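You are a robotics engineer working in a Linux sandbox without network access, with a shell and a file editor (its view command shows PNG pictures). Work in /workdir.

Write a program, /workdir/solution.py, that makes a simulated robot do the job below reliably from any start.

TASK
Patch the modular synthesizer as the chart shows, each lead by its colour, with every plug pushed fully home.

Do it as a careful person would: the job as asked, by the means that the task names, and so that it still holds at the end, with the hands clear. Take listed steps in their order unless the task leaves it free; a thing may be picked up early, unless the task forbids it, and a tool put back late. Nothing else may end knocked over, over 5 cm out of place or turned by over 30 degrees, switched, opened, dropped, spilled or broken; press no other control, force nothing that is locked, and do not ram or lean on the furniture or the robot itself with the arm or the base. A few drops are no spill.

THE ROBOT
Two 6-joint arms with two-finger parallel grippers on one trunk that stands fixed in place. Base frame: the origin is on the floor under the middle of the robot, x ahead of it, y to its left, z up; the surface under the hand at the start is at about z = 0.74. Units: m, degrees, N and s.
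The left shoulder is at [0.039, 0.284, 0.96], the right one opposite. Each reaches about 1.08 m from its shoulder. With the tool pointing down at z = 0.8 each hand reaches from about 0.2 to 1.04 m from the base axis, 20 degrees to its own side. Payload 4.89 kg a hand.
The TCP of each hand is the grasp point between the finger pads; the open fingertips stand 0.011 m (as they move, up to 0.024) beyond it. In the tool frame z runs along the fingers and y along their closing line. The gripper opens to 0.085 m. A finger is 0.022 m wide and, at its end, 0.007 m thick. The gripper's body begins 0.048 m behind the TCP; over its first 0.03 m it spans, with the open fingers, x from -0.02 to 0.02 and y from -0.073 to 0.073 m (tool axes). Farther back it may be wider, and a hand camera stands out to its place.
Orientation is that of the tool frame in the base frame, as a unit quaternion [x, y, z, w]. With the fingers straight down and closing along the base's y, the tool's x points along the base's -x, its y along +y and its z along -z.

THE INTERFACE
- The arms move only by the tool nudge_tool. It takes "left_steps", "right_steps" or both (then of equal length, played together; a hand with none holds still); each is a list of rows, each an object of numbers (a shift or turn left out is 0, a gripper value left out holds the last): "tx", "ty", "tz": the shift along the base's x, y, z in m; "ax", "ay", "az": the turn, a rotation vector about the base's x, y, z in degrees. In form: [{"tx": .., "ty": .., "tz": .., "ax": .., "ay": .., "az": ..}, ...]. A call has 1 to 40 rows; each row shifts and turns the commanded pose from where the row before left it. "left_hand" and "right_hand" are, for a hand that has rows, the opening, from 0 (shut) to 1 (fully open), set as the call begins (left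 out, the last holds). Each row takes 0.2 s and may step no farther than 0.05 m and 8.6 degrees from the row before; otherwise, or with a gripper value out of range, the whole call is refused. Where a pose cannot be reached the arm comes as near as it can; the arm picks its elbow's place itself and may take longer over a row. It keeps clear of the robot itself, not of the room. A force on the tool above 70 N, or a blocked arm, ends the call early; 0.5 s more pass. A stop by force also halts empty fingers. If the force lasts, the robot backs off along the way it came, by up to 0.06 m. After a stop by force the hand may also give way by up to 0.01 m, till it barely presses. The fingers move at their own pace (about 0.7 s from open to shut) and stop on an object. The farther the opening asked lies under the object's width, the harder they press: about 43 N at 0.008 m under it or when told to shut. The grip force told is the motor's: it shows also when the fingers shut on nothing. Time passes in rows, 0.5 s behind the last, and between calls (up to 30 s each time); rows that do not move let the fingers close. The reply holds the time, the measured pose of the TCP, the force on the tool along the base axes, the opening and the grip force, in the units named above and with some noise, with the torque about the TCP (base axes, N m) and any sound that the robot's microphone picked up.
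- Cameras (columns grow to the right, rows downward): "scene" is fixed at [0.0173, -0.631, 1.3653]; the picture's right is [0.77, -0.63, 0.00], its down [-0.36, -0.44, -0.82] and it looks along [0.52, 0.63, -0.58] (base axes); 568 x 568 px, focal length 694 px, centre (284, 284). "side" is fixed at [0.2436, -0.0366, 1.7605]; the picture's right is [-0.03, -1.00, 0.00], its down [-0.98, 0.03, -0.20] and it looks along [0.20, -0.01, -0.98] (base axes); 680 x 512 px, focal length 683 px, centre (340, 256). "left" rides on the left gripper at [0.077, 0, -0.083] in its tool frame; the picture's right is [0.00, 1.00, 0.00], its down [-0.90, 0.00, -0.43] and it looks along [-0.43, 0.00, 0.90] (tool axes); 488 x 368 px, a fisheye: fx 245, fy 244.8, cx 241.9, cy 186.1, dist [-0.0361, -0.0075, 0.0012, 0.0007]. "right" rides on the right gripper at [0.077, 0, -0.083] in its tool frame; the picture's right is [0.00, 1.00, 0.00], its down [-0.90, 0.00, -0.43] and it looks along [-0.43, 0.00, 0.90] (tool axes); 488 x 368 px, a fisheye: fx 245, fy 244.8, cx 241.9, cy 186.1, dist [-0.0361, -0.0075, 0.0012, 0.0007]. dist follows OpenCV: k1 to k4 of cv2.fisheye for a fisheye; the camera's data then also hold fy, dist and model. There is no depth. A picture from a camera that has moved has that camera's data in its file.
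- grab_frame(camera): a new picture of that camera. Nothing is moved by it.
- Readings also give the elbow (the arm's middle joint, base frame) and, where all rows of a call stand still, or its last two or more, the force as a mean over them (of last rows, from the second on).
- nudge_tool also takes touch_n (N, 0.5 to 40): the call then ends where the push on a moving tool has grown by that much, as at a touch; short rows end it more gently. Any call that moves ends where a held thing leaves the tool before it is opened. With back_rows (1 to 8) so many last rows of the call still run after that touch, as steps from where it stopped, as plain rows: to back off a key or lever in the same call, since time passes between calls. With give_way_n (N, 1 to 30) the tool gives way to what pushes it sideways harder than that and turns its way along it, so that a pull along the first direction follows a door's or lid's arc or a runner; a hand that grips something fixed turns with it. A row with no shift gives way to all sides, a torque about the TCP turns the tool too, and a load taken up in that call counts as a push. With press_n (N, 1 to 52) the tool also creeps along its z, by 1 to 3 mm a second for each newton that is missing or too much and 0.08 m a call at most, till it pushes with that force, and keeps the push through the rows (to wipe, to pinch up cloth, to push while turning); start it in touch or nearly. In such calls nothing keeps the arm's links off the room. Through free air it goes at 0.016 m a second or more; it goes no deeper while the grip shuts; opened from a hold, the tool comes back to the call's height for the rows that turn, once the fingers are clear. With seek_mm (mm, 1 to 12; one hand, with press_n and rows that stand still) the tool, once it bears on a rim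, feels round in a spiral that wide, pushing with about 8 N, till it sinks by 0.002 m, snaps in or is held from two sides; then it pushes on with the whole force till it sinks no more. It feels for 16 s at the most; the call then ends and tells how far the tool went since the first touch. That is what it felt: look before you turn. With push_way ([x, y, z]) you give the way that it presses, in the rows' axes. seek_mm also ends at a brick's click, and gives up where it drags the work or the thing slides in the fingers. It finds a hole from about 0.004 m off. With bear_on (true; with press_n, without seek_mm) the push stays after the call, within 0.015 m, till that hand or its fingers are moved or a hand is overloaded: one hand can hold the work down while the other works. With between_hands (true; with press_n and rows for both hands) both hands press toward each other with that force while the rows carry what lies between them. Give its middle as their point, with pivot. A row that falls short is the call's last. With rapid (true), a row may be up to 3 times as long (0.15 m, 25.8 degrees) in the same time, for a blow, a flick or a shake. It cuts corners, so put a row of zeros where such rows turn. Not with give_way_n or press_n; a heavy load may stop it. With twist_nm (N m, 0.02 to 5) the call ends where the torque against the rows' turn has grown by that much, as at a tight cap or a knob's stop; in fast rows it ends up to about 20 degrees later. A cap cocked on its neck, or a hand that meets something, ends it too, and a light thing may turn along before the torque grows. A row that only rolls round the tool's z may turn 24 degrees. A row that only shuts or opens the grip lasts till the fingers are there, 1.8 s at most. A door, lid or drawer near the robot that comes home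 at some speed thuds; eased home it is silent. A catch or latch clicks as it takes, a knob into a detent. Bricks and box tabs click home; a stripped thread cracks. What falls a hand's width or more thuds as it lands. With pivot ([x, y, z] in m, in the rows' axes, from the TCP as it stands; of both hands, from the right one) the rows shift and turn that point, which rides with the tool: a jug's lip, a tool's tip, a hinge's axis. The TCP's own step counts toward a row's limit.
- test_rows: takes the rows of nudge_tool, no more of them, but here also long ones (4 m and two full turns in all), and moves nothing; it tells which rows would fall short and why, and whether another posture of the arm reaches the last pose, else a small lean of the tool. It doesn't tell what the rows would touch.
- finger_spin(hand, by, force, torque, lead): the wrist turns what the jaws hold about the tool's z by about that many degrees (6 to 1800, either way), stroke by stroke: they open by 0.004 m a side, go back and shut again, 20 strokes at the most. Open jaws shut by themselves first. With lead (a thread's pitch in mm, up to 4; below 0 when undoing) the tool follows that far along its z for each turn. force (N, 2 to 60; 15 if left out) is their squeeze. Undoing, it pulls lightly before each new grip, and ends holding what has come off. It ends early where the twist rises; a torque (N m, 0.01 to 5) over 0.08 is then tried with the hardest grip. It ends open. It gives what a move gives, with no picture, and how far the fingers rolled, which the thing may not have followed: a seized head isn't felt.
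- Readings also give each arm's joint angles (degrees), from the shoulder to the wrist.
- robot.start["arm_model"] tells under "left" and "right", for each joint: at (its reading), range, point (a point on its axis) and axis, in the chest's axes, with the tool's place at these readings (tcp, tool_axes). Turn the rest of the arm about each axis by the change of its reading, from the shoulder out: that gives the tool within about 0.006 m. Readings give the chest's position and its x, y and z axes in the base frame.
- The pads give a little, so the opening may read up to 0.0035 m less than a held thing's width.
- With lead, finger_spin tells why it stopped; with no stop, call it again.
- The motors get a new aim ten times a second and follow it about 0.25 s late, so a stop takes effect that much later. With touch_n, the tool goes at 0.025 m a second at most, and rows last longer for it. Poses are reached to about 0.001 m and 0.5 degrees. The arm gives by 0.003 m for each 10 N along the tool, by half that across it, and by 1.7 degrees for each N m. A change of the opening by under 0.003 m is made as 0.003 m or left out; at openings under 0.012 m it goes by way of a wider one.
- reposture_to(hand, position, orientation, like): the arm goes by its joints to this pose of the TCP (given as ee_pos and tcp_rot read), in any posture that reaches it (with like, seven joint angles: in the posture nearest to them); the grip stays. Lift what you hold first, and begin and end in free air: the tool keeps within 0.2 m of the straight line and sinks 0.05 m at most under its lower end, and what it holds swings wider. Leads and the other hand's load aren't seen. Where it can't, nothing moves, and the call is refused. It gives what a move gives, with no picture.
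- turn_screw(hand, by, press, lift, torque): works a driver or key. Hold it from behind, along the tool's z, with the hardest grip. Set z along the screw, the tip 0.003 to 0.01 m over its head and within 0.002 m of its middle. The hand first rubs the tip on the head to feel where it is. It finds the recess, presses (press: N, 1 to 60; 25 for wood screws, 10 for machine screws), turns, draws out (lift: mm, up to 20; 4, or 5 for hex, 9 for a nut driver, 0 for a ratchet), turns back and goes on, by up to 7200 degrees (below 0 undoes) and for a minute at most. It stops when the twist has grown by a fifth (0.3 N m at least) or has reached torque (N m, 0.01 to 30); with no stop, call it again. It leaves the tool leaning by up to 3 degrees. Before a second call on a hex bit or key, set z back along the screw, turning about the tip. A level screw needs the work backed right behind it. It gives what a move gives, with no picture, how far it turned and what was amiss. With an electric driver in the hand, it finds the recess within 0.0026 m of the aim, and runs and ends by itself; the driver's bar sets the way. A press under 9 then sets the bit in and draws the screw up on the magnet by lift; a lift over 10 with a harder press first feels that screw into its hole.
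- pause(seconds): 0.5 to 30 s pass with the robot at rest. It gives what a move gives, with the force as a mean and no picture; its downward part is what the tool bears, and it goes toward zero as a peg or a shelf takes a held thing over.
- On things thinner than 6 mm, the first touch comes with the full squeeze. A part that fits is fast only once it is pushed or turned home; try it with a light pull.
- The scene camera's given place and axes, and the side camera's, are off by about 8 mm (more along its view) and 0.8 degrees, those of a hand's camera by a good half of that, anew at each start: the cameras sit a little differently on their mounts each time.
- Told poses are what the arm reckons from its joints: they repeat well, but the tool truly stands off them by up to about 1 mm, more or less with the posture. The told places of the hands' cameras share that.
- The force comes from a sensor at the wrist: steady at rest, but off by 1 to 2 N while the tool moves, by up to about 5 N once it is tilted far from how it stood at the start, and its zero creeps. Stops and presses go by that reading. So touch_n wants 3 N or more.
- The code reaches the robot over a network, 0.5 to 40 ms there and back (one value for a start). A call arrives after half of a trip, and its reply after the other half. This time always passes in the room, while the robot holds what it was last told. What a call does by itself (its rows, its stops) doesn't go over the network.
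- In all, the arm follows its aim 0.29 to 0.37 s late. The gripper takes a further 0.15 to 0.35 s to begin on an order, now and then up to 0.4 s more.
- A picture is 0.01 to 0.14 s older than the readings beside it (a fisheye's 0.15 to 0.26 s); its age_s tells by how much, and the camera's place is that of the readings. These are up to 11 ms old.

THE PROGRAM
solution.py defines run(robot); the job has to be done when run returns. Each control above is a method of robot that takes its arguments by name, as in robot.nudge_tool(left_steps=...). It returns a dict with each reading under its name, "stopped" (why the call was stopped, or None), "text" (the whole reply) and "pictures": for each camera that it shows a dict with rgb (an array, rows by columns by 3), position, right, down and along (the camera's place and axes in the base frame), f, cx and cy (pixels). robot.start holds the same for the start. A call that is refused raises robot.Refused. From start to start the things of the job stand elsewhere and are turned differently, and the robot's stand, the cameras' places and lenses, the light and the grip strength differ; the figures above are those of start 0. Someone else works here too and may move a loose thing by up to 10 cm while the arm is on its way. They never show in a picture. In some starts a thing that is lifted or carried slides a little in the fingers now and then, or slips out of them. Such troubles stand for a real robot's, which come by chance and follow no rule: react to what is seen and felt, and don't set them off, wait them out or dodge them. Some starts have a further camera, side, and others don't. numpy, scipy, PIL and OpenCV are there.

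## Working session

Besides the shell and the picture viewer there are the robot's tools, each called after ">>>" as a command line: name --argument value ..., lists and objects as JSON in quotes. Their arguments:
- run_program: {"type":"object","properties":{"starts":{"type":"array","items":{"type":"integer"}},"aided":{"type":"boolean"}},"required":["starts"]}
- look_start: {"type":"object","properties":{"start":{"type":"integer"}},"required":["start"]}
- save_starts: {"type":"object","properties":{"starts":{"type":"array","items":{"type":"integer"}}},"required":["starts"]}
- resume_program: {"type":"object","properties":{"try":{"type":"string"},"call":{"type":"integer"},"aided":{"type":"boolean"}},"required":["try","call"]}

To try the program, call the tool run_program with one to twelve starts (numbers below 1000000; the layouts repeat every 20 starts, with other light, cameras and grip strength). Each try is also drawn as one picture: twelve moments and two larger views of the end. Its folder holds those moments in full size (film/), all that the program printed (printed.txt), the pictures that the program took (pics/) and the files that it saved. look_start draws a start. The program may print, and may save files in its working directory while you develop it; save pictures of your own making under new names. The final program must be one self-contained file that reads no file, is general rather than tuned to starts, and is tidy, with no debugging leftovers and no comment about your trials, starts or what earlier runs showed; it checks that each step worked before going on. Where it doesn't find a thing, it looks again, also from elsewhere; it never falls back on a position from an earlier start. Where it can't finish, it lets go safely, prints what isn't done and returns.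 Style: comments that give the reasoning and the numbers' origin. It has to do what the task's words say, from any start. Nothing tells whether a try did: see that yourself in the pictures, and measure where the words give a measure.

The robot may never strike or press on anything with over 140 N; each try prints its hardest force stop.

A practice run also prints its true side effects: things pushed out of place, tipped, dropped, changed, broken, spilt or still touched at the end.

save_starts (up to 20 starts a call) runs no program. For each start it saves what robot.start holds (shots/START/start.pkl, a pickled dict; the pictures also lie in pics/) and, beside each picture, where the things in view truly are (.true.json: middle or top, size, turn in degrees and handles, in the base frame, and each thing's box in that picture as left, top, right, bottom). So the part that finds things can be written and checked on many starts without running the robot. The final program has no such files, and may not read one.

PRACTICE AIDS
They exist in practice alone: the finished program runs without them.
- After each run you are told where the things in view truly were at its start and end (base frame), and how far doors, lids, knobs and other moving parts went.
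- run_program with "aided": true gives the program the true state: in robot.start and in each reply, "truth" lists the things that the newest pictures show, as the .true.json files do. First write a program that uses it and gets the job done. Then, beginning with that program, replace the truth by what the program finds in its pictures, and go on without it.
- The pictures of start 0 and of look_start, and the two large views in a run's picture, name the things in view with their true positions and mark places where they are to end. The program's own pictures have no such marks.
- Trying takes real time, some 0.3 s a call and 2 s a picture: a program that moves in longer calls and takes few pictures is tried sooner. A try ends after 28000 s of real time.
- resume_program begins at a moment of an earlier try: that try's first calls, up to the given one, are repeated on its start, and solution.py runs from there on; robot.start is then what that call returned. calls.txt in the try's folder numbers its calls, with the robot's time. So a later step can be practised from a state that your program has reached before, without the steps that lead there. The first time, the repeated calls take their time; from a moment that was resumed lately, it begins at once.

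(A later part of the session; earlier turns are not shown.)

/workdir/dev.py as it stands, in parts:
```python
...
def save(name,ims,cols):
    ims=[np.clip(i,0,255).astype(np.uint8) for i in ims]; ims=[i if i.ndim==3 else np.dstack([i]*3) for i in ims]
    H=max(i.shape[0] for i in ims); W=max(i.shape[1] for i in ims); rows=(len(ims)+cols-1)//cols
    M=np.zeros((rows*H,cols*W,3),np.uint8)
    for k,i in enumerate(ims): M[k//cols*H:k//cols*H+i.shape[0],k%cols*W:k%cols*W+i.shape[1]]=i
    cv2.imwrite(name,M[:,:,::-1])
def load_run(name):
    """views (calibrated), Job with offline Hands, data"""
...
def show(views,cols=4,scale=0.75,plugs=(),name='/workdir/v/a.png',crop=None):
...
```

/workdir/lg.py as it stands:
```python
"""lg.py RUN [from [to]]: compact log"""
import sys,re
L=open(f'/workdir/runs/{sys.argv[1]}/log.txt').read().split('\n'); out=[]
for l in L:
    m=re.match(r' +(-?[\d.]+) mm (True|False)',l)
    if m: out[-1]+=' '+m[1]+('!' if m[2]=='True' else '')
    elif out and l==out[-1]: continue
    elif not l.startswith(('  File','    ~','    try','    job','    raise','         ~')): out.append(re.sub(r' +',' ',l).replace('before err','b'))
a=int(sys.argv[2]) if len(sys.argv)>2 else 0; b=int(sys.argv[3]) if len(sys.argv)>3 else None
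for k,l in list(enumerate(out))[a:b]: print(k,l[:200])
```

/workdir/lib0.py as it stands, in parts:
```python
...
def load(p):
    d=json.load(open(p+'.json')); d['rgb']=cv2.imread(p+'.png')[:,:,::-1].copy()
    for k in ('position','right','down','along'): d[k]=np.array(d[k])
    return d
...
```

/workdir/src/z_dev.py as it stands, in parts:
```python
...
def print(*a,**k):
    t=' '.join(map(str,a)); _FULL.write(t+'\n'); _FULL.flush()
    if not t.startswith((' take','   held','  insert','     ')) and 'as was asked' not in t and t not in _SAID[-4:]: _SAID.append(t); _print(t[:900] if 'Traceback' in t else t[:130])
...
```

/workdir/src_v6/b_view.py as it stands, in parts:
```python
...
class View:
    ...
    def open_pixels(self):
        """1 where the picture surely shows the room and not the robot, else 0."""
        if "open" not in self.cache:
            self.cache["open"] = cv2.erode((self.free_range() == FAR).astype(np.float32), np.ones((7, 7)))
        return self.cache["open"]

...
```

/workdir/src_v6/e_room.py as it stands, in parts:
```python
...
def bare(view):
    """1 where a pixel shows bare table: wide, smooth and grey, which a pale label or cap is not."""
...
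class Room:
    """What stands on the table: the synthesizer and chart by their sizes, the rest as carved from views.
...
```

View /workdir/v/a.png

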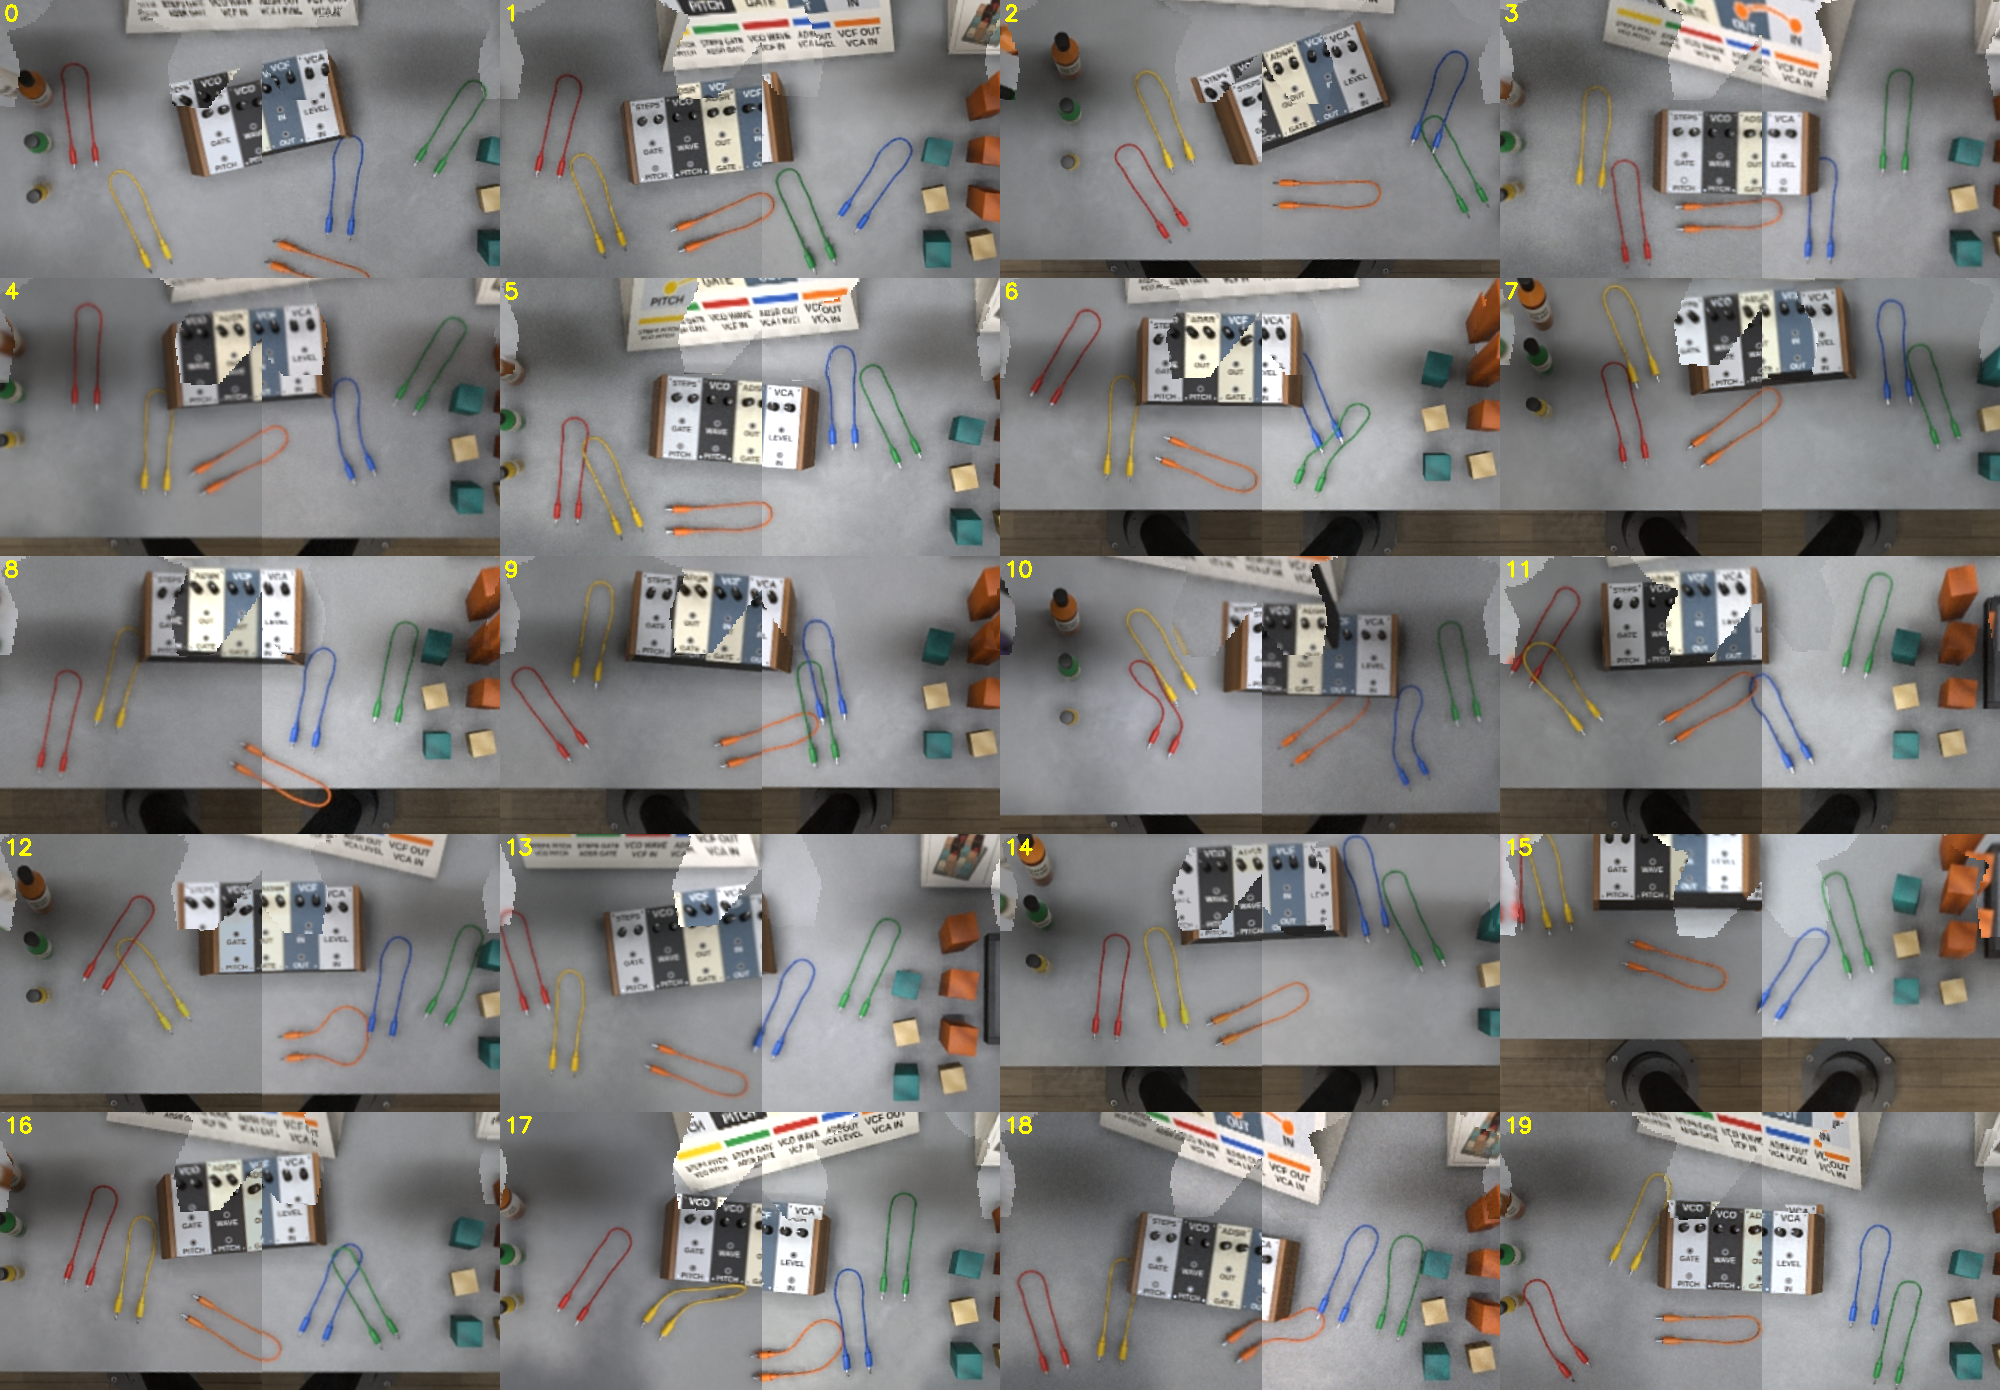

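```bash
cd /workdir; for r in 030_start6 031_start6 034_start6; do echo == $r; python3 lg.py $r | grep -E "blue|green|CAUGHT|ASIDE|thud" | head -12; done; grep -h -A1 -B1 ASIDE runs/03[4-9]*/log.txt | grep -E "ASIDE|CAUGHT|thud" ; cat > t12.py <<'E'
from dev import *
vs,job=load_run('039_start726')
for k in (45,111,114,115,117,129,130):
    print(k,vs[k].call,[(t['name'][0]+t['name'][-4:],np.round(t['centre'],3).tolist()) for t in vs[k].truth if t['name'].startswith(('green','blue'))])
show([vs[k] for k in (111,112,113,114,115,116)],3,1.0)
E
python3 t12.py
```

```text
== 030_start6
8 blue lead: found no blue plug to take
9  take c238 v53 blue right [ 0.417 -0.125 0.746] 0.99 err [0.5 0.2 0. ] tilt 90/91 cost 1.47 slant 135 skew 10
10  CAUGHT c251 [ 0.42 -0.12 0.85] [ 2. -0.1 -2.8]
11  [call 262 ['heard: thud, thud']]
12  CAUGHT c262 [ 0.31 -0.02 0.81] [ 2.6 -4.4 0.1]
14  take c331 v56 blue left [0.446 0.018 0.871] 0.92 err [ 0.9 -1.5 0. ] tilt 6/3 cost -1.26 slant 45 skew 0
15  take c354 v59 blue right [ 0.423 -0.02 0.943] 0.90 err [-0.7 0. 2.1] tilt 9/6 cost -1.26 slant 45 skew 0
24 green lead: found no green plug to take
34  CAUGHT c991 [0.4 0.26 0.87] [ 2.9 -0.9 -2.2]
47  proud blue 0.001000000000000006
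48  proud blue 0.001000000000000006
53 green lead: found no green plug to take
== 031_start6
0  take c282 v9 blue right [ 0.411 -0.121 0.746] 0.99 err [ 0.3 0.7 -1. ] tilt 90/86 cost 0.78 slant 90 skew 20
2  CAUGHT c296 [ 0.43 -0.12 0.89] [-4.9 -2.1 3.7]
== 034_start6
8 blue lead: found no blue plug to take
9  take c238 v53 blue right [ 0.417 -0.125 0.746] 0.99 err [0.8 0.3 0. ] tilt 90/91 cost 1.47 slant 135 skew 10
10  CAUGHT c246 [ 0.42 -0.12 0.78] [ 2.5 1.4 -2.1]
11  ASIDE [0. 0. 0.02] [ 3.75 3.21 -2.7 ]
13  take c278 v56 blue left [0.439 0.026 0.882] 0.88 err [ 0.8 -1.5 0.5] tilt 5/2 cost -1.26 slant 45 skew 0
14  [call 289 ['heard: thud']]
15  take c302 v59 blue right [ 0.4 -0.025 0.964] 0.90 err [-0.5 0.5 -0.7] tilt 19/17 cost -1.26 slant 45 skew 0
21  take c380 v73 green right [ 0.377 -0.129 0.746] 0.99 err [ 0.6 0.5 -1. ] tilt 90/84 cost -0.73 slant 45 skew 0
24  take c426 v78 green left [ 0.435 -0.029 0.944] 0.56 err [ 1.4 -1. 1.4] tilt 12/6 cost -1.26 slant 45 skew 0
42  CAUGHT c642 [0.4 0.26 0.96] [ 2.7 -0.6 -3.9]
43  ASIDE [0. 0.24 0.09] [ 1.2 -1.95 -1.37]
56  proud blue 0.0013750000000000064
   CAUGHT c653 [0.31 0.27 0.88] [ 3.7 -0.7 -2.2]
   ASIDE [0.03 0.18 0.09] [-2.35  0.15 -0.82]
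   CAUGHT c218 [ 0.28 -0.15  0.88] [ 1.9  0.2 -1.8]
   ASIDE [-0.   -0.18  0.09] [-0.38  1.49 -1.18]
   CAUGHT c246 [ 0.42 -0.12  0.78] [ 2.5  1.4 -2.1]
   ASIDE [0.   0.   0.02] [ 3.75  3.21 -2.7 ]
   CAUGHT c642 [0.4  0.26 0.96] [ 2.7 -0.6 -3.9]
   ASIDE [0.   0.24 0.09] [ 1.2  -1.95 -1.37]
   CAUGHT c244 [ 0.33 -0.18  0.84] [ 3.2  0.6 -2.1]
   ASIDE [ 0.18 -0.17  0.06] [-2.15 -1.17  0.36]
   CAUGHT c634 [0.32 0.14 0.78] [-2.9  1.1 -1.2]
   ASIDE [ 0.   -0.    0.01] [-1.66  1.14 -1.95]
   CAUGHT c1064 [0.29 0.26 0.79] [ 3.8 -4.  -2.2]
   ASIDE [-0.01  0.24  0.03] [  2.9  -10.36  -3.48]
   CAUGHT c1073 [0.27 0.5  0.87] [ 2.9 -9.5 -8.2]
   ASIDE [-0.    0.02  0.03] [-2.5 -2.6 -0.2]
   CAUGHT c1125 [0.29 0.55 0.83] [ 1.6 -9.7 -5.3]
   ASIDE [0.   0.01 0.03] [-2.4 -3.7 -0.1]
   CAUGHT c1177 [0.32 0.57 0.84] [  0.3 -11.3  -5.7]
   ASIDE [-0.    0.05  0.06] [-0.9  0.3  0.4]
   CAUGHT c1229 [0.35 0.62 0.87] [ 0.2 -8.3 -8.2]
   ASIDE [-0.    0.07  0.03] [-2.9 -0.5 -1.3]
   CAUGHT c1392 [0.21 0.65 0.85] [ 2.4 -8.5 -8.5]
   CAUGHT c1085 [0.31 0.27 0.88] [ 3.2 -1.  -2.4]
   ASIDE [0.03 0.21 0.09] [-2.55  0.67 -0.24]
   CAUGHT c564 [0.31 0.13 1.12] [-2.5 -0.  -0.3]
   ASIDE [0.01 0.24 0.03] [-0.93 -2.15  0.51]
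   CAUGHT c654 [0.37 0.19 0.88] [ 2.7 -0.7 -2.4]
   ASIDE [-0.02  0.24  0.09] [-0.44  1.94 -0.73]
   CAUGHT c736 [0.31 0.27 0.88] [ 2.8 -1.  -1.9]
   ASIDE [0.02 0.18 0.09] [ 0.02  1.63 -0.78]
   ASIDE [ 0.01 -0.1   0.03] [-2.7  7.5 -4.9]
   CAUGHT c960 [ 0.56 -0.2   0.9 ] [-1.5 10.1 -8.3]
   CAUGHT c2985 [ 0.4  -0.61  0.8 ] [-0.1 -1.  -3.2]
   ASIDE [ 0.   -0.    0.02] [-0.07 -0.17 -3.58]
   CAUGHT c230 [ 0.33 -0.18  0.78] [ 0.1  0.3 -0.6]
   ASIDE [ 0.18 -0.17  0.09] [ 0.4   0.93 -3.82]
   CAUGHT c232 [ 0.28 -0.15  0.79] [0.1 0.4 0.1]
   ASIDE [-0.   -0.18  0.09] [-0.42 -0.54 -0.77]
   [call 477 ['heard: thud, thud']]
   ASIDE [-0.   -0.09  0.09] [-0.49  0.17 -0.09]
   CAUGHT c1248 [0.4  0.26 0.79] [ 1.4  0.1 -0.7]
   ASIDE [0.   0.24 0.09] [-0.27  0.24  0.43]
45 212 [('glead', [0.435, -0.161, 0.746]), ('gplug', [0.361, -0.088, 0.746]), ('gplug', [0.347, -0.125, 0.746]), ('blead', [0.525, -0.099, 0.743]), ('bplug', [0.426, -0.121, 0.746]), ('bplug', [0.442, -0.158, 0.746])]
111 458 [('glead', [0.435, -0.161, 0.746]), ('gplug', [0.361, -0.088, 0.746]), ('gplug', [0.347, -0.125, 0.746]), ('blead', [0.525, -0.099, 0.743]), ('bplug', [0.426, -0.121, 0.746]), ('bplug', [0.442, -0.158, 0.746])]
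114 469 [('glead', [0.435, -0.161, 0.746]), ('gplug', [0.361, -0.088, 0.746]), ('gplug', [0.347, -0.125, 0.746]), ('blead', [0.525, -0.099, 0.743]), ('bplug', [0.426, -0.121, 0.746]), ('bplug', [0.442, -0.158, 0.746])]
115 502 [('glead', [0.441, -0.189, 0.004]), ('gplug', [0.451, -0.078, 0.006]), ('gplug', [0.534, -0.137, 0.006]), ('blead', [0.435, 0.027, 1.113]), ('bplug', [0.394, -0.021, 1.202]), ('bplug', [0.446, 0.014, 0.945])]
117 510 [('glead', [0.441, -0.189, 0.004]), ('gplug', [0.451, -0.078, 0.006]), ('gplug', [0.534, -0.137, 0.006]), ('blead', [0.434, 0.027, 1.113]), ('bplug', [0.393, -0.021, 1.202]), ('bplug', [0.446, 0.014, 0.945])]
129 598 [('glead', [0.441, -0.189, 0.004]), ('gplug', [0.451, -0.078, 0.006]), ('gplug', [0.534, -0.137, 0.006]), ('blead', [0.578, 0.007, 0.884]), ('bplug', [0.548, -0.056, 0.803]), ('bplug', [0.549, 0.056, 0.803])]
130 599 [('glead', [0.441, -0.189, 0.004]), ('gplug', [0.451, -0.078, 0.006]), ('gplug', [0.534, -0.137, 0.006]), ('blead', [0.578, 0.007, 0.884]), ('bplug', [0.548, -0.056, 0.803]), ('bplug', [0.549, 0.056, 0.803])]
```

View /workdir/v/a.png

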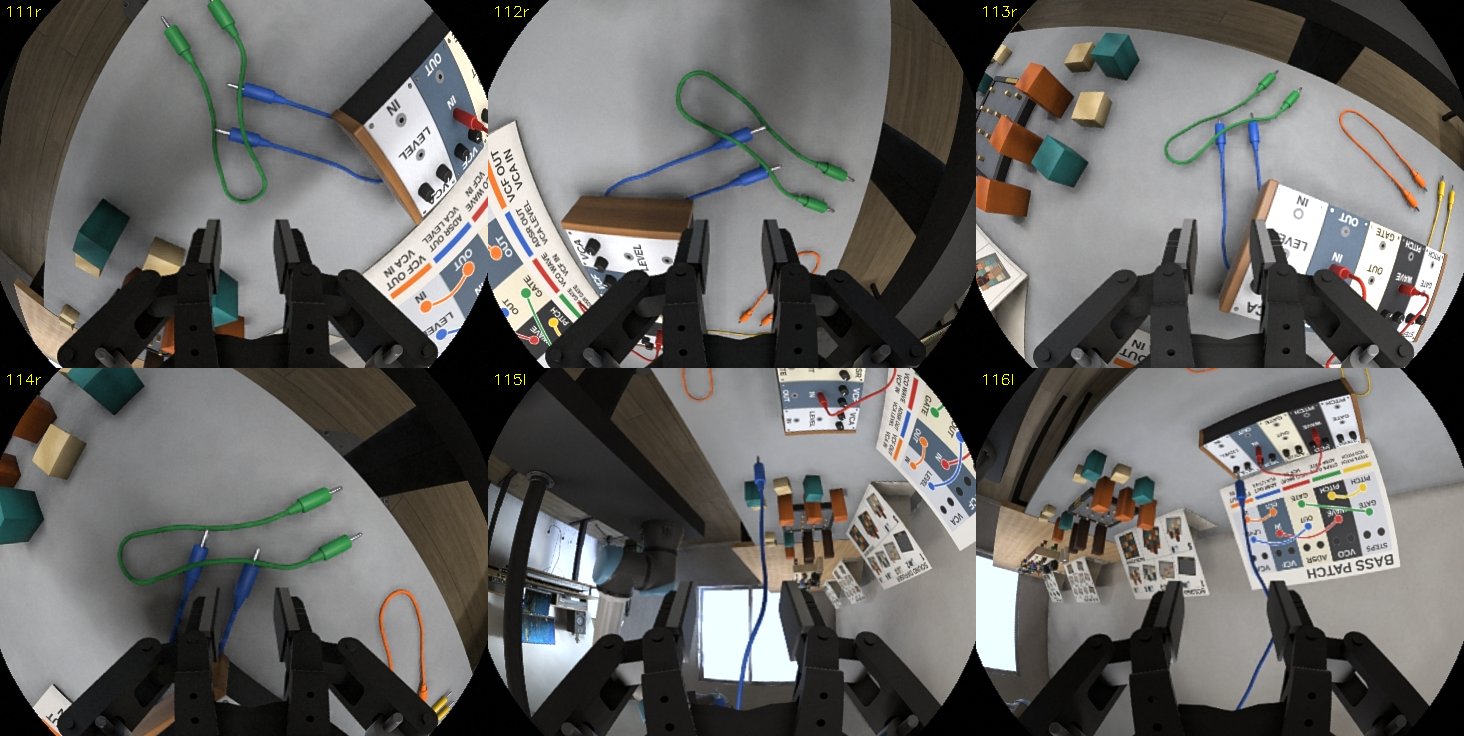

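```bash
cd /workdir; cat > t12.py <<'E'
from dev import *
d=pickle.load(open('runs/030_start6/views.pkl','rb'))
for k in (53,54,56,70):
    e=d['log'][k]; print(k,e['call'],[(t['name'][0]+t['name'][-4:],np.round(t['centre'],3).tolist()) for t in e['truth'] if t['name'].startswith(('green','blue'))])
E
python3 t12.py; sed -n 474,479p runs/039_start726/calls.txt | cut -c1-200
cat > solution.py <<'E'
import numpy as np, cv2
def run(robot):
    ims=[]
    for k in range(11):
        r=robot.grab_frame(camera='scene'); p=r['pictures']['scene']
        A=np.array([p['right'],p['down'],p['along']]); q=A@(np.array([0.42,-0.13,0.77])-p['position']); c=(q[0]/q[2]*p['f']+p['cx'],q[1]/q[2]*p['f']+p['cy'])
        ims.append(cv2.resize(cv2.getRectSubPix(p['rgb'],(250,250),c),None,fx=2,fy=2,interpolation=cv2.INTER_CUBIC))
        print(k,r['right_contact_force'],[(t['name'][0]+t['name'][-4:],np.round(t['centre'],3).tolist()) for t in r['truth'] if t['name'].startswith(('green p','blue p'))])
        r=robot.nudge_tool(right_steps=[dict(ty=-0.0041,tz=0.0027)]*2)
        print([l for l in r['text'].split('\n') if l.startswith('heard')])
    ims.append(ims[0]*0)
    cv2.imwrite('m.png',np.vstack([np.hstack(ims[i:i+4]) for i in (0,4,8)])[:,:,::-1])
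E
```

```text
53 241 [('glead', [0.435, -0.161, 0.746]), ('gplug', [0.361, -0.088, 0.746]), ('gplug', [0.347, -0.125, 0.746]), ('blead', [0.525, -0.099, 0.743]), ('bplug', [0.426, -0.121, 0.746]), ('bplug', [0.442, -0.158, 0.746])]
54 327 [('glead', [0.229, 0.071, 0.045]), ('gplug', [0.301, 0.138, 0.009]), ('gplug', [0.324, 0.053, 0.008]), ('blead', [0.44, 0.004, 1.055]), ('bplug', [0.39, -0.023, 1.2]), ('bplug', [0.444, 0.019, 0.881])]
56 334 [('glead', [0.229, 0.071, 0.045]), ('gplug', [0.301, 0.138, 0.009]), ('gplug', [0.324, 0.053, 0.008]), ('blead', [0.44, 0.004, 1.055]), ('bplug', [0.39, -0.023, 1.2]), ('bplug', [0.444, 0.018, 0.881])]
70 421 [('glead', [0.229, 0.071, 0.045]), ('gplug', [0.301, 0.138, 0.009]), ('gplug', [0.324, 0.053, 0.008]), ('blead', [0.546, 0.032, 0.833]), ('bplug', [0.482, -0.034, 0.803]), ('bplug', [0.515, 0.074, 0.803])]
474 661.8 s nudge_tool
475 662.0 s test_rows
476 663.2 s nudge_tool
477 668.6 s nudge_tool
478 668.7 s test_rows
479 669.9 s nudge_tool
```

>>> resume_program --try "039_start726" --call 476 --aided true

```text
start 726: the program crashed; ended at 663 s after 1 calls; force stops 0; side effects: ms blue lead a is still touched; ms green lead is still touched; picture: runs/040_start726/film.png
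truly, at the start (base frame, m): yellow lead middle [0.476, 0.23, 0.743]; yellow plug middle [0.378, 0.258, 0.746], turned -95.0 degrees; yellow plug middle [0.375, 0.218, 0.746], turned -95.0 degrees; green lead middle [0.435, -0.161, 0.746]; green plug middle [0.361, -0.088, 0.746], turned -111.0 degrees; green plug middle [0.347, -0.125, 0.746], turned -110.0 degrees; red lead middle [0.599, 0.317, 0.743]; red plug middle [0.523, 0.385, 0.746], turned -120.0 degrees; red plug middle [0.503, 0.351, 0.746], turned -120.0 degrees; blue lead middle [0.525, -0.099, 0.743]; blue plug middle [0.426, -0.121, 0.746], turned -66.0 degrees; blue plug middle [0.442, -0.158, 0.746], turned -66.0 degrees; orange lead middle [0.37, 0.051, 0.743]; orange plug middle [0.425, 0.136, 0.746], turned 158.0 degrees; orange plug middle [0.388, 0.151, 0.746], turned 158.0 degrees; teal block middle [0.545, -0.33, 0.77], turned -102.0 degrees
truly, at the end (base frame, m): yellow lead middle [0.476, 0.23, 0.743]; yellow plug middle [0.378, 0.258, 0.746], turned -94.0 degrees; yellow plug middle [0.375, 0.218, 0.746], turned -95.0 degrees; green lead middle [0.409, -0.128, 0.763]; green plug middle [0.345, -0.034, 0.749], turned -112.0 degrees; green plug middle [0.319, -0.12, 0.746], turned -102.0 degrees; red lead middle [0.603, 0.059, 0.829]; red plug middle [0.55, 0.112, 0.803], turned -106.0 degrees; red plug middle [0.549, 0.0, 0.803], turned -18.0 degrees; blue lead middle [0.522, -0.1, 0.746]; blue plug middle [0.428, -0.121, 0.776], turned -46.0 degrees; blue plug middle [0.441, -0.154, 0.747], turned -72.0 degrees; orange lead middle [0.37, 0.051, 0.743]; orange plug middle [0.425, 0.136, 0.746], turned 158.0 degrees; orange plug middle [0.388, 0.151, 0.746], turned 158.0 degrees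; modular synthesizer middle [0.554, 0.056, 0.773], turned -91.0 degrees
Traceback (most recent call last):
  File "solution.py", line 8, in run
    print(k,r['right_contact_force'],[(t['name'][0]+t['name'][-4:],np.round(t['centre'],3).tolist()) for t in r['truth'] if t['name'].startswith(('green p','blue p'))])
            ~^^^^^^^^^^^^^^^^^^^^^^^
KeyError: 'right_contact_force'
```

```bash
cd /workdir; sed -i "s/r\['right_contact_force'\],//; s/print(\[l for/print(r['right_contact_force'],[l for/" solution.py
```

```text
(no output)
```

>>> resume_program --try "039_start726" --call 476 --aided true

```text
start 726: the program ran to its end; ended at 675 s after 22 calls; force stops 0; side effects: ms blue lead a is still touched; picture: runs/041_start726/film.png
truly, at the start (base frame, m): yellow lead middle [0.476, 0.23, 0.743]; yellow plug middle [0.378, 0.258, 0.746], turned -95.0 degrees; yellow plug middle [0.375, 0.218, 0.746], turned -95.0 degrees; green lead middle [0.435, -0.161, 0.746]; green plug middle [0.361, -0.088, 0.746], turned -111.0 degrees; green plug middle [0.347, -0.125, 0.746], turned -110.0 degrees; red lead middle [0.599, 0.317, 0.743]; red plug middle [0.523, 0.385, 0.746], turned -120.0 degrees; red plug middle [0.503, 0.351, 0.746], turned -120.0 degrees; blue lead middle [0.525, -0.099, 0.743]; blue plug middle [0.426, -0.121, 0.746], turned -66.0 degrees; blue plug middle [0.442, -0.158, 0.746], turned -66.0 degrees; orange lead middle [0.37, 0.051, 0.743]; orange plug middle [0.425, 0.136, 0.746], turned 158.0 degrees; orange plug middle [0.388, 0.151, 0.746], turned 158.0 degrees; teal block middle [0.545, -0.33, 0.77], turned -102.0 degrees
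truly, at the end (base frame, m): yellow lead middle [0.476, 0.23, 0.743]; yellow plug middle [0.378, 0.258, 0.746], turned -94.0 degrees; yellow plug middle [0.375, 0.218, 0.746], turned -95.0 degrees; green lead middle [0.369, -0.157, 0.747]; green plug middle [0.35, -0.05, 0.746], turned -142.0 degrees; green plug middle [0.278, -0.111, 0.731], turned -114.0 degrees; red lead middle [0.603, 0.058, 0.829]; red plug middle [0.55, 0.112, 0.803], turned -106.0 degrees; red plug middle [0.549, 0.0, 0.803], turned -18.0 degrees; blue lead middle [0.505, -0.161, 0.773]; blue plug middle [0.426, -0.212, 0.836], turned -46.0 degrees; blue plug middle [0.455, -0.243, 0.746], turned -45.0 degrees; orange lead middle [0.37, 0.051, 0.743]; orange plug middle [0.425, 0.136, 0.746], turned 158.0 degrees; orange plug middle [0.388, 0.151, 0.746], turned 158.0 degrees; teal block middle [0.385, -0.33, 0.77], turned -90.0 degrees
0 [('gplug', [0.345, -0.034, 0.749]), ('gplug', [0.319, -0.12, 0.746]), ('bplug', [0.428, -0.121, 0.776]), ('bplug', [0.441, -0.154, 0.747])]
[2.5, 1.6, -4.2] []
1 [('gplug', [0.348, -0.04, 0.749]), ('gplug', [0.313, -0.115, 0.746]), ('bplug', [0.427, -0.129, 0.781]), ('bplug', [0.442, -0.155, 0.746])]
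[2.4, 3.1, -5.0] []
2 [('gplug', [0.353, -0.048, 0.749]), ('gplug', [0.313, -0.114, 0.746]), ('bplug', [0.428, -0.137, 0.787]), ('bplug', [0.444, -0.155, 0.746])]
[-0.4, 1.0, -0.4] []
3 [('gplug', [0.357, -0.056, 0.749]), ('gplug', [0.311, -0.115, 0.748]), ('bplug', [0.426, -0.146, 0.793]), ('bplug', [0.449, -0.156, 0.746])]
[0.7, 1.5, -1.2] []
4 [('gplug', [0.359, -0.059, 0.749]), ('gplug', [0.311, -0.115, 0.748]), ('bplug', [0.427, -0.155, 0.798]), ('bplug', [0.449, -0.156, 0.746])]
[3.4, 2.6, -2.8] []
5 [('gplug', [0.358, -0.06, 0.749]), ('gplug', [0.311, -0.116, 0.748]), ('bplug', [0.428, -0.162, 0.804]), ('bplug', [0.449, -0.156, 0.746])]
[3.9, 1.9, -3.9] []
6 [('gplug', [0.359, -0.063, 0.749]), ('gplug', [0.31, -0.116, 0.748]), ('bplug', [0.427, -0.17, 0.809]), ('bplug', [0.455, -0.159, 0.746])]
[3.2, 2.6, -2.6] []
7 [('gplug', [0.357, -0.061, 0.749]), ('gplug', [0.309, -0.117, 0.748]), ('bplug', [0.428, -0.179, 0.814]), ('bplug', [0.466, -0.167, 0.746])]
[3.4, 2.2, -3.2] []
8 [('gplug', [0.35, -0.05, 0.746]), ('gplug', [0.278, -0.111, 0.731]), ('bplug', [0.427, -0.187, 0.819]), ('bplug', [0.482, -0.178, 0.746])]
[-1.0, 0.5, -0.1] []
9 [('gplug', [0.35, -0.05, 0.746]), ('gplug', [0.278, -0.111, 0.731]), ('bplug', [0.426, -0.195, 0.826]), ('bplug', [0.454, -0.242, 0.746])]
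[-1.5, -0.2, -0.1] []
10 [('gplug', [0.35, -0.05, 0.746]), ('gplug', [0.278, -0.111, 0.731]), ('bplug', [0.426, -0.204, 0.831]), ('bplug', [0.454, -0.243, 0.746])]
[-1.0, 0.1, 0.1] []
```

View /workdir/runs/041_start726/m.png

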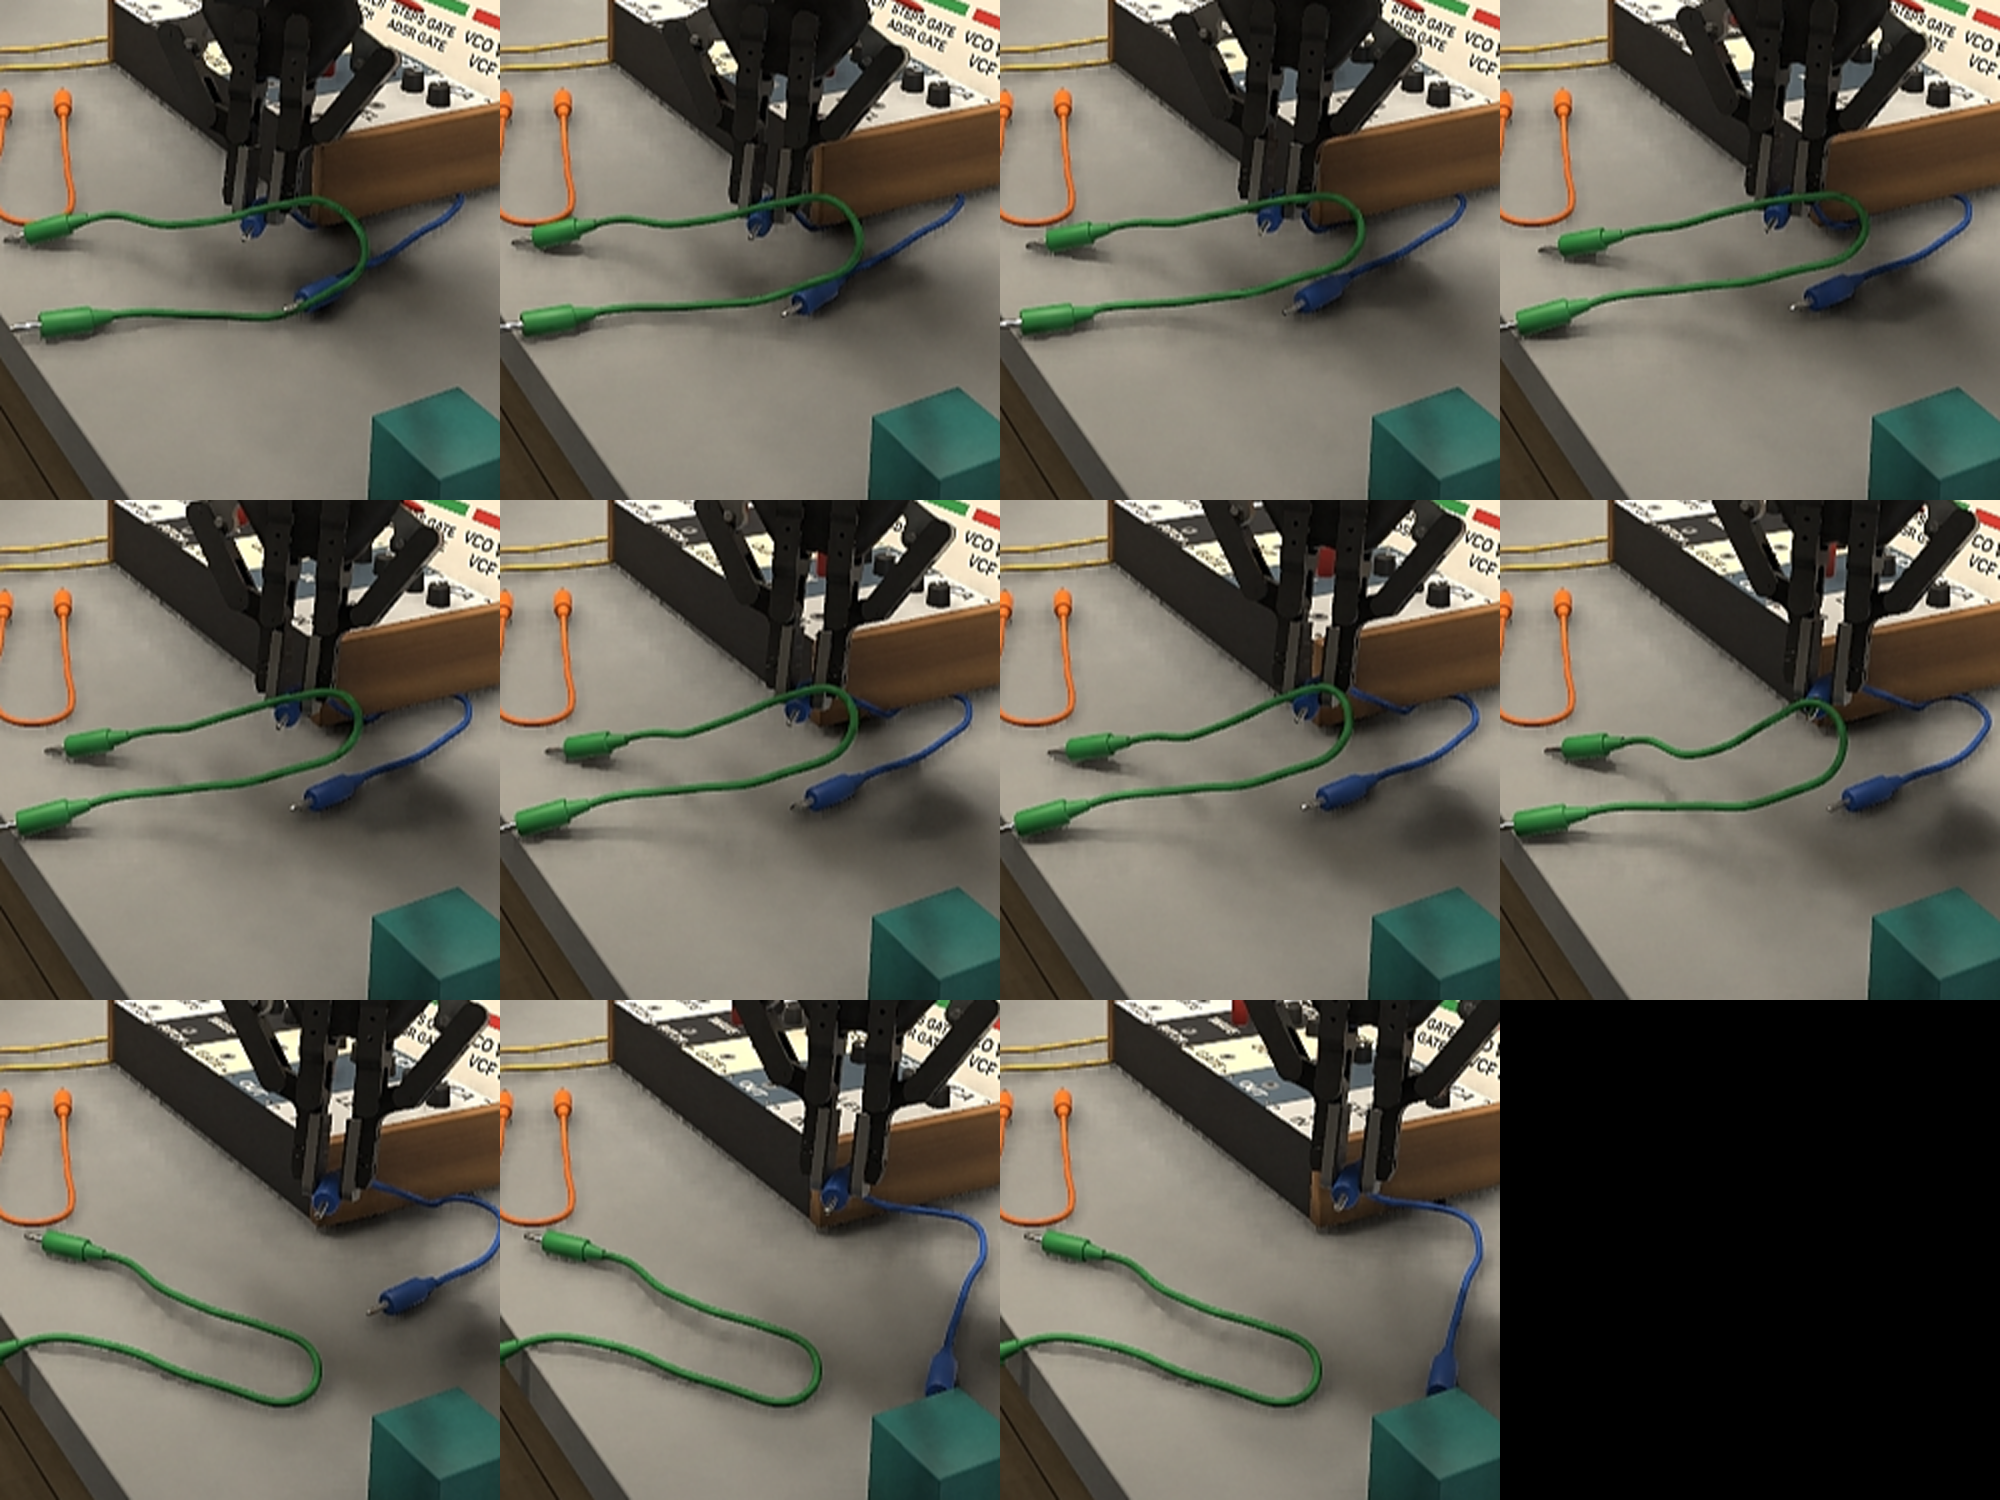

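```bash
cd /workdir; cp -r src src_v7
cat > t12.py <<'E'
from dev import *
vs,job=load_run('039_start726')
def bare2(view):
    _, saturation, value = cv2.split(cv2.cvtColor(cv2.GaussianBlur(view.rgb, (0, 0), 1.2), cv2.COLOR_RGB2HSV))
    slope = np.hypot(*np.gradient(np.log(value + 0.1)))
    smooth = (saturation < 0.13) & (value > 0.35) & (slope < 0.03) & (view.open_pixels() > 0)
    return ndimage.binary_opening(smooth, iterations=1)
ims=[]
for k in (40,42,44,45,46,47):
    v=vs[k]; im=np.clip(v.rgb*125,0,255); b=bare(v)>0; s=bare2(v)
    im[b]=im[b]*0.5+[0,0,127]; im[s&~b]=[255,255,0]; ims.append(cv2.resize(im,None,fx=1.3,fy=1.3))
save('v/a.png',ims,3)
E
python3 t12.py
```

```text
(no output)
```

View /workdir/v/a.png

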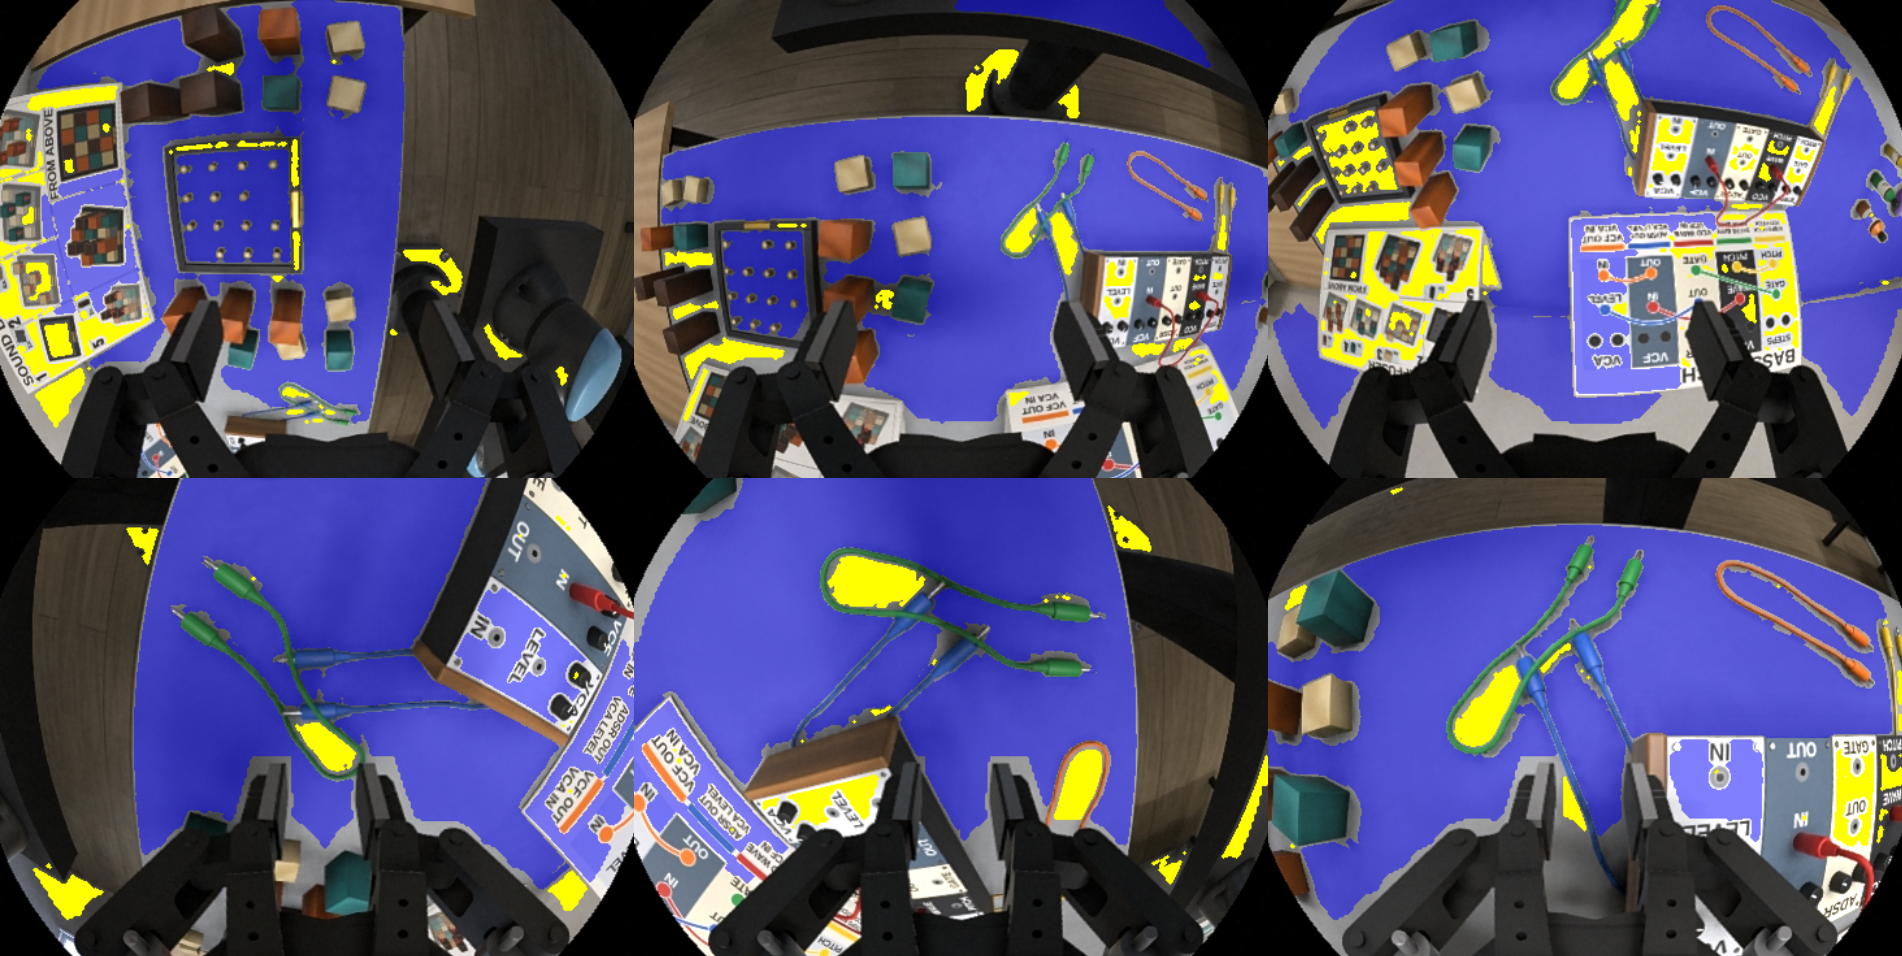

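```bash
cd /workdir; cat > t12.py <<'E'
from dev import *
old=bare
def new(view):
    if "bare2" not in view.cache:
        _, saturation, value = cv2.split(cv2.cvtColor(cv2.GaussianBlur(view.rgb, (0, 0), 1.2), cv2.COLOR_RGB2HSV))
        slope = np.hypot(*np.gradient(np.log(value + 0.1)))
        smooth = (saturation < 0.13) & (value > 0.35) & (slope < 0.03) & (view.open_pixels() > 0)
        labels, count = ndimage.label(ndimage.binary_opening(smooth, iterations=1))
        sizes = np.bincount(labels.ravel())[labels] * (labels > 0)
        wide = sizes > 2500
        nearby = value[tuple(ndimage.distance_transform_edt(~wide, return_distances=False, return_indices=True))]
        alike = np.abs(ndimage.mean(value / (nearby+.01), labels, np.arange(count + 1)) - 1)[labels] < 0.2
        view.cache["bare2"] = ndimage.binary_dilation(wide | alike & (sizes > 100)).astype(np.float32)
    return view.cache["bare2"]
import dev
runs=json.load(open('v/layout_runs.json')); ims=[]
for s in sorted(runs,key=int):
    if s=='10': continue
    vs,job=load_run(runs[s]); d=pickle.load(open(f'runs/{runs[s]}/views.pkl','rb'))
    synth=d['snaps'][0][1]['job']['synth'] if 'snaps' in d else job.synth
    views=vs[0:6]
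    dev.bare=old; a=Room(views,synth,job.chart).heights
    dev.bare=new; b=Room(views,synth,job.chart).heights
    a=np.maximum(a,0); b=np.maximum(b,0)
    im=np.dstack([b*1500+(b>0)*60]*3); im[a-b>0.005]=[255,255,0]; im[a-b>0.025]=[255,0,0]; im[b-a>0.005]=[0,255,0]
    im=cv2.resize(im[20:100][::-1,::-1],None,fx=2.8,fy=2.8,interpolation=cv2.INTER_NEAREST); im=np.clip(im,0,255).astype(np.uint8); cv2.putText(im,s,(4,20),0,0.7,(0,255,255),2); ims.append(im)
save('v/a.png',ims,4)
E
python3 t12.py
```

```text
(no output)
```

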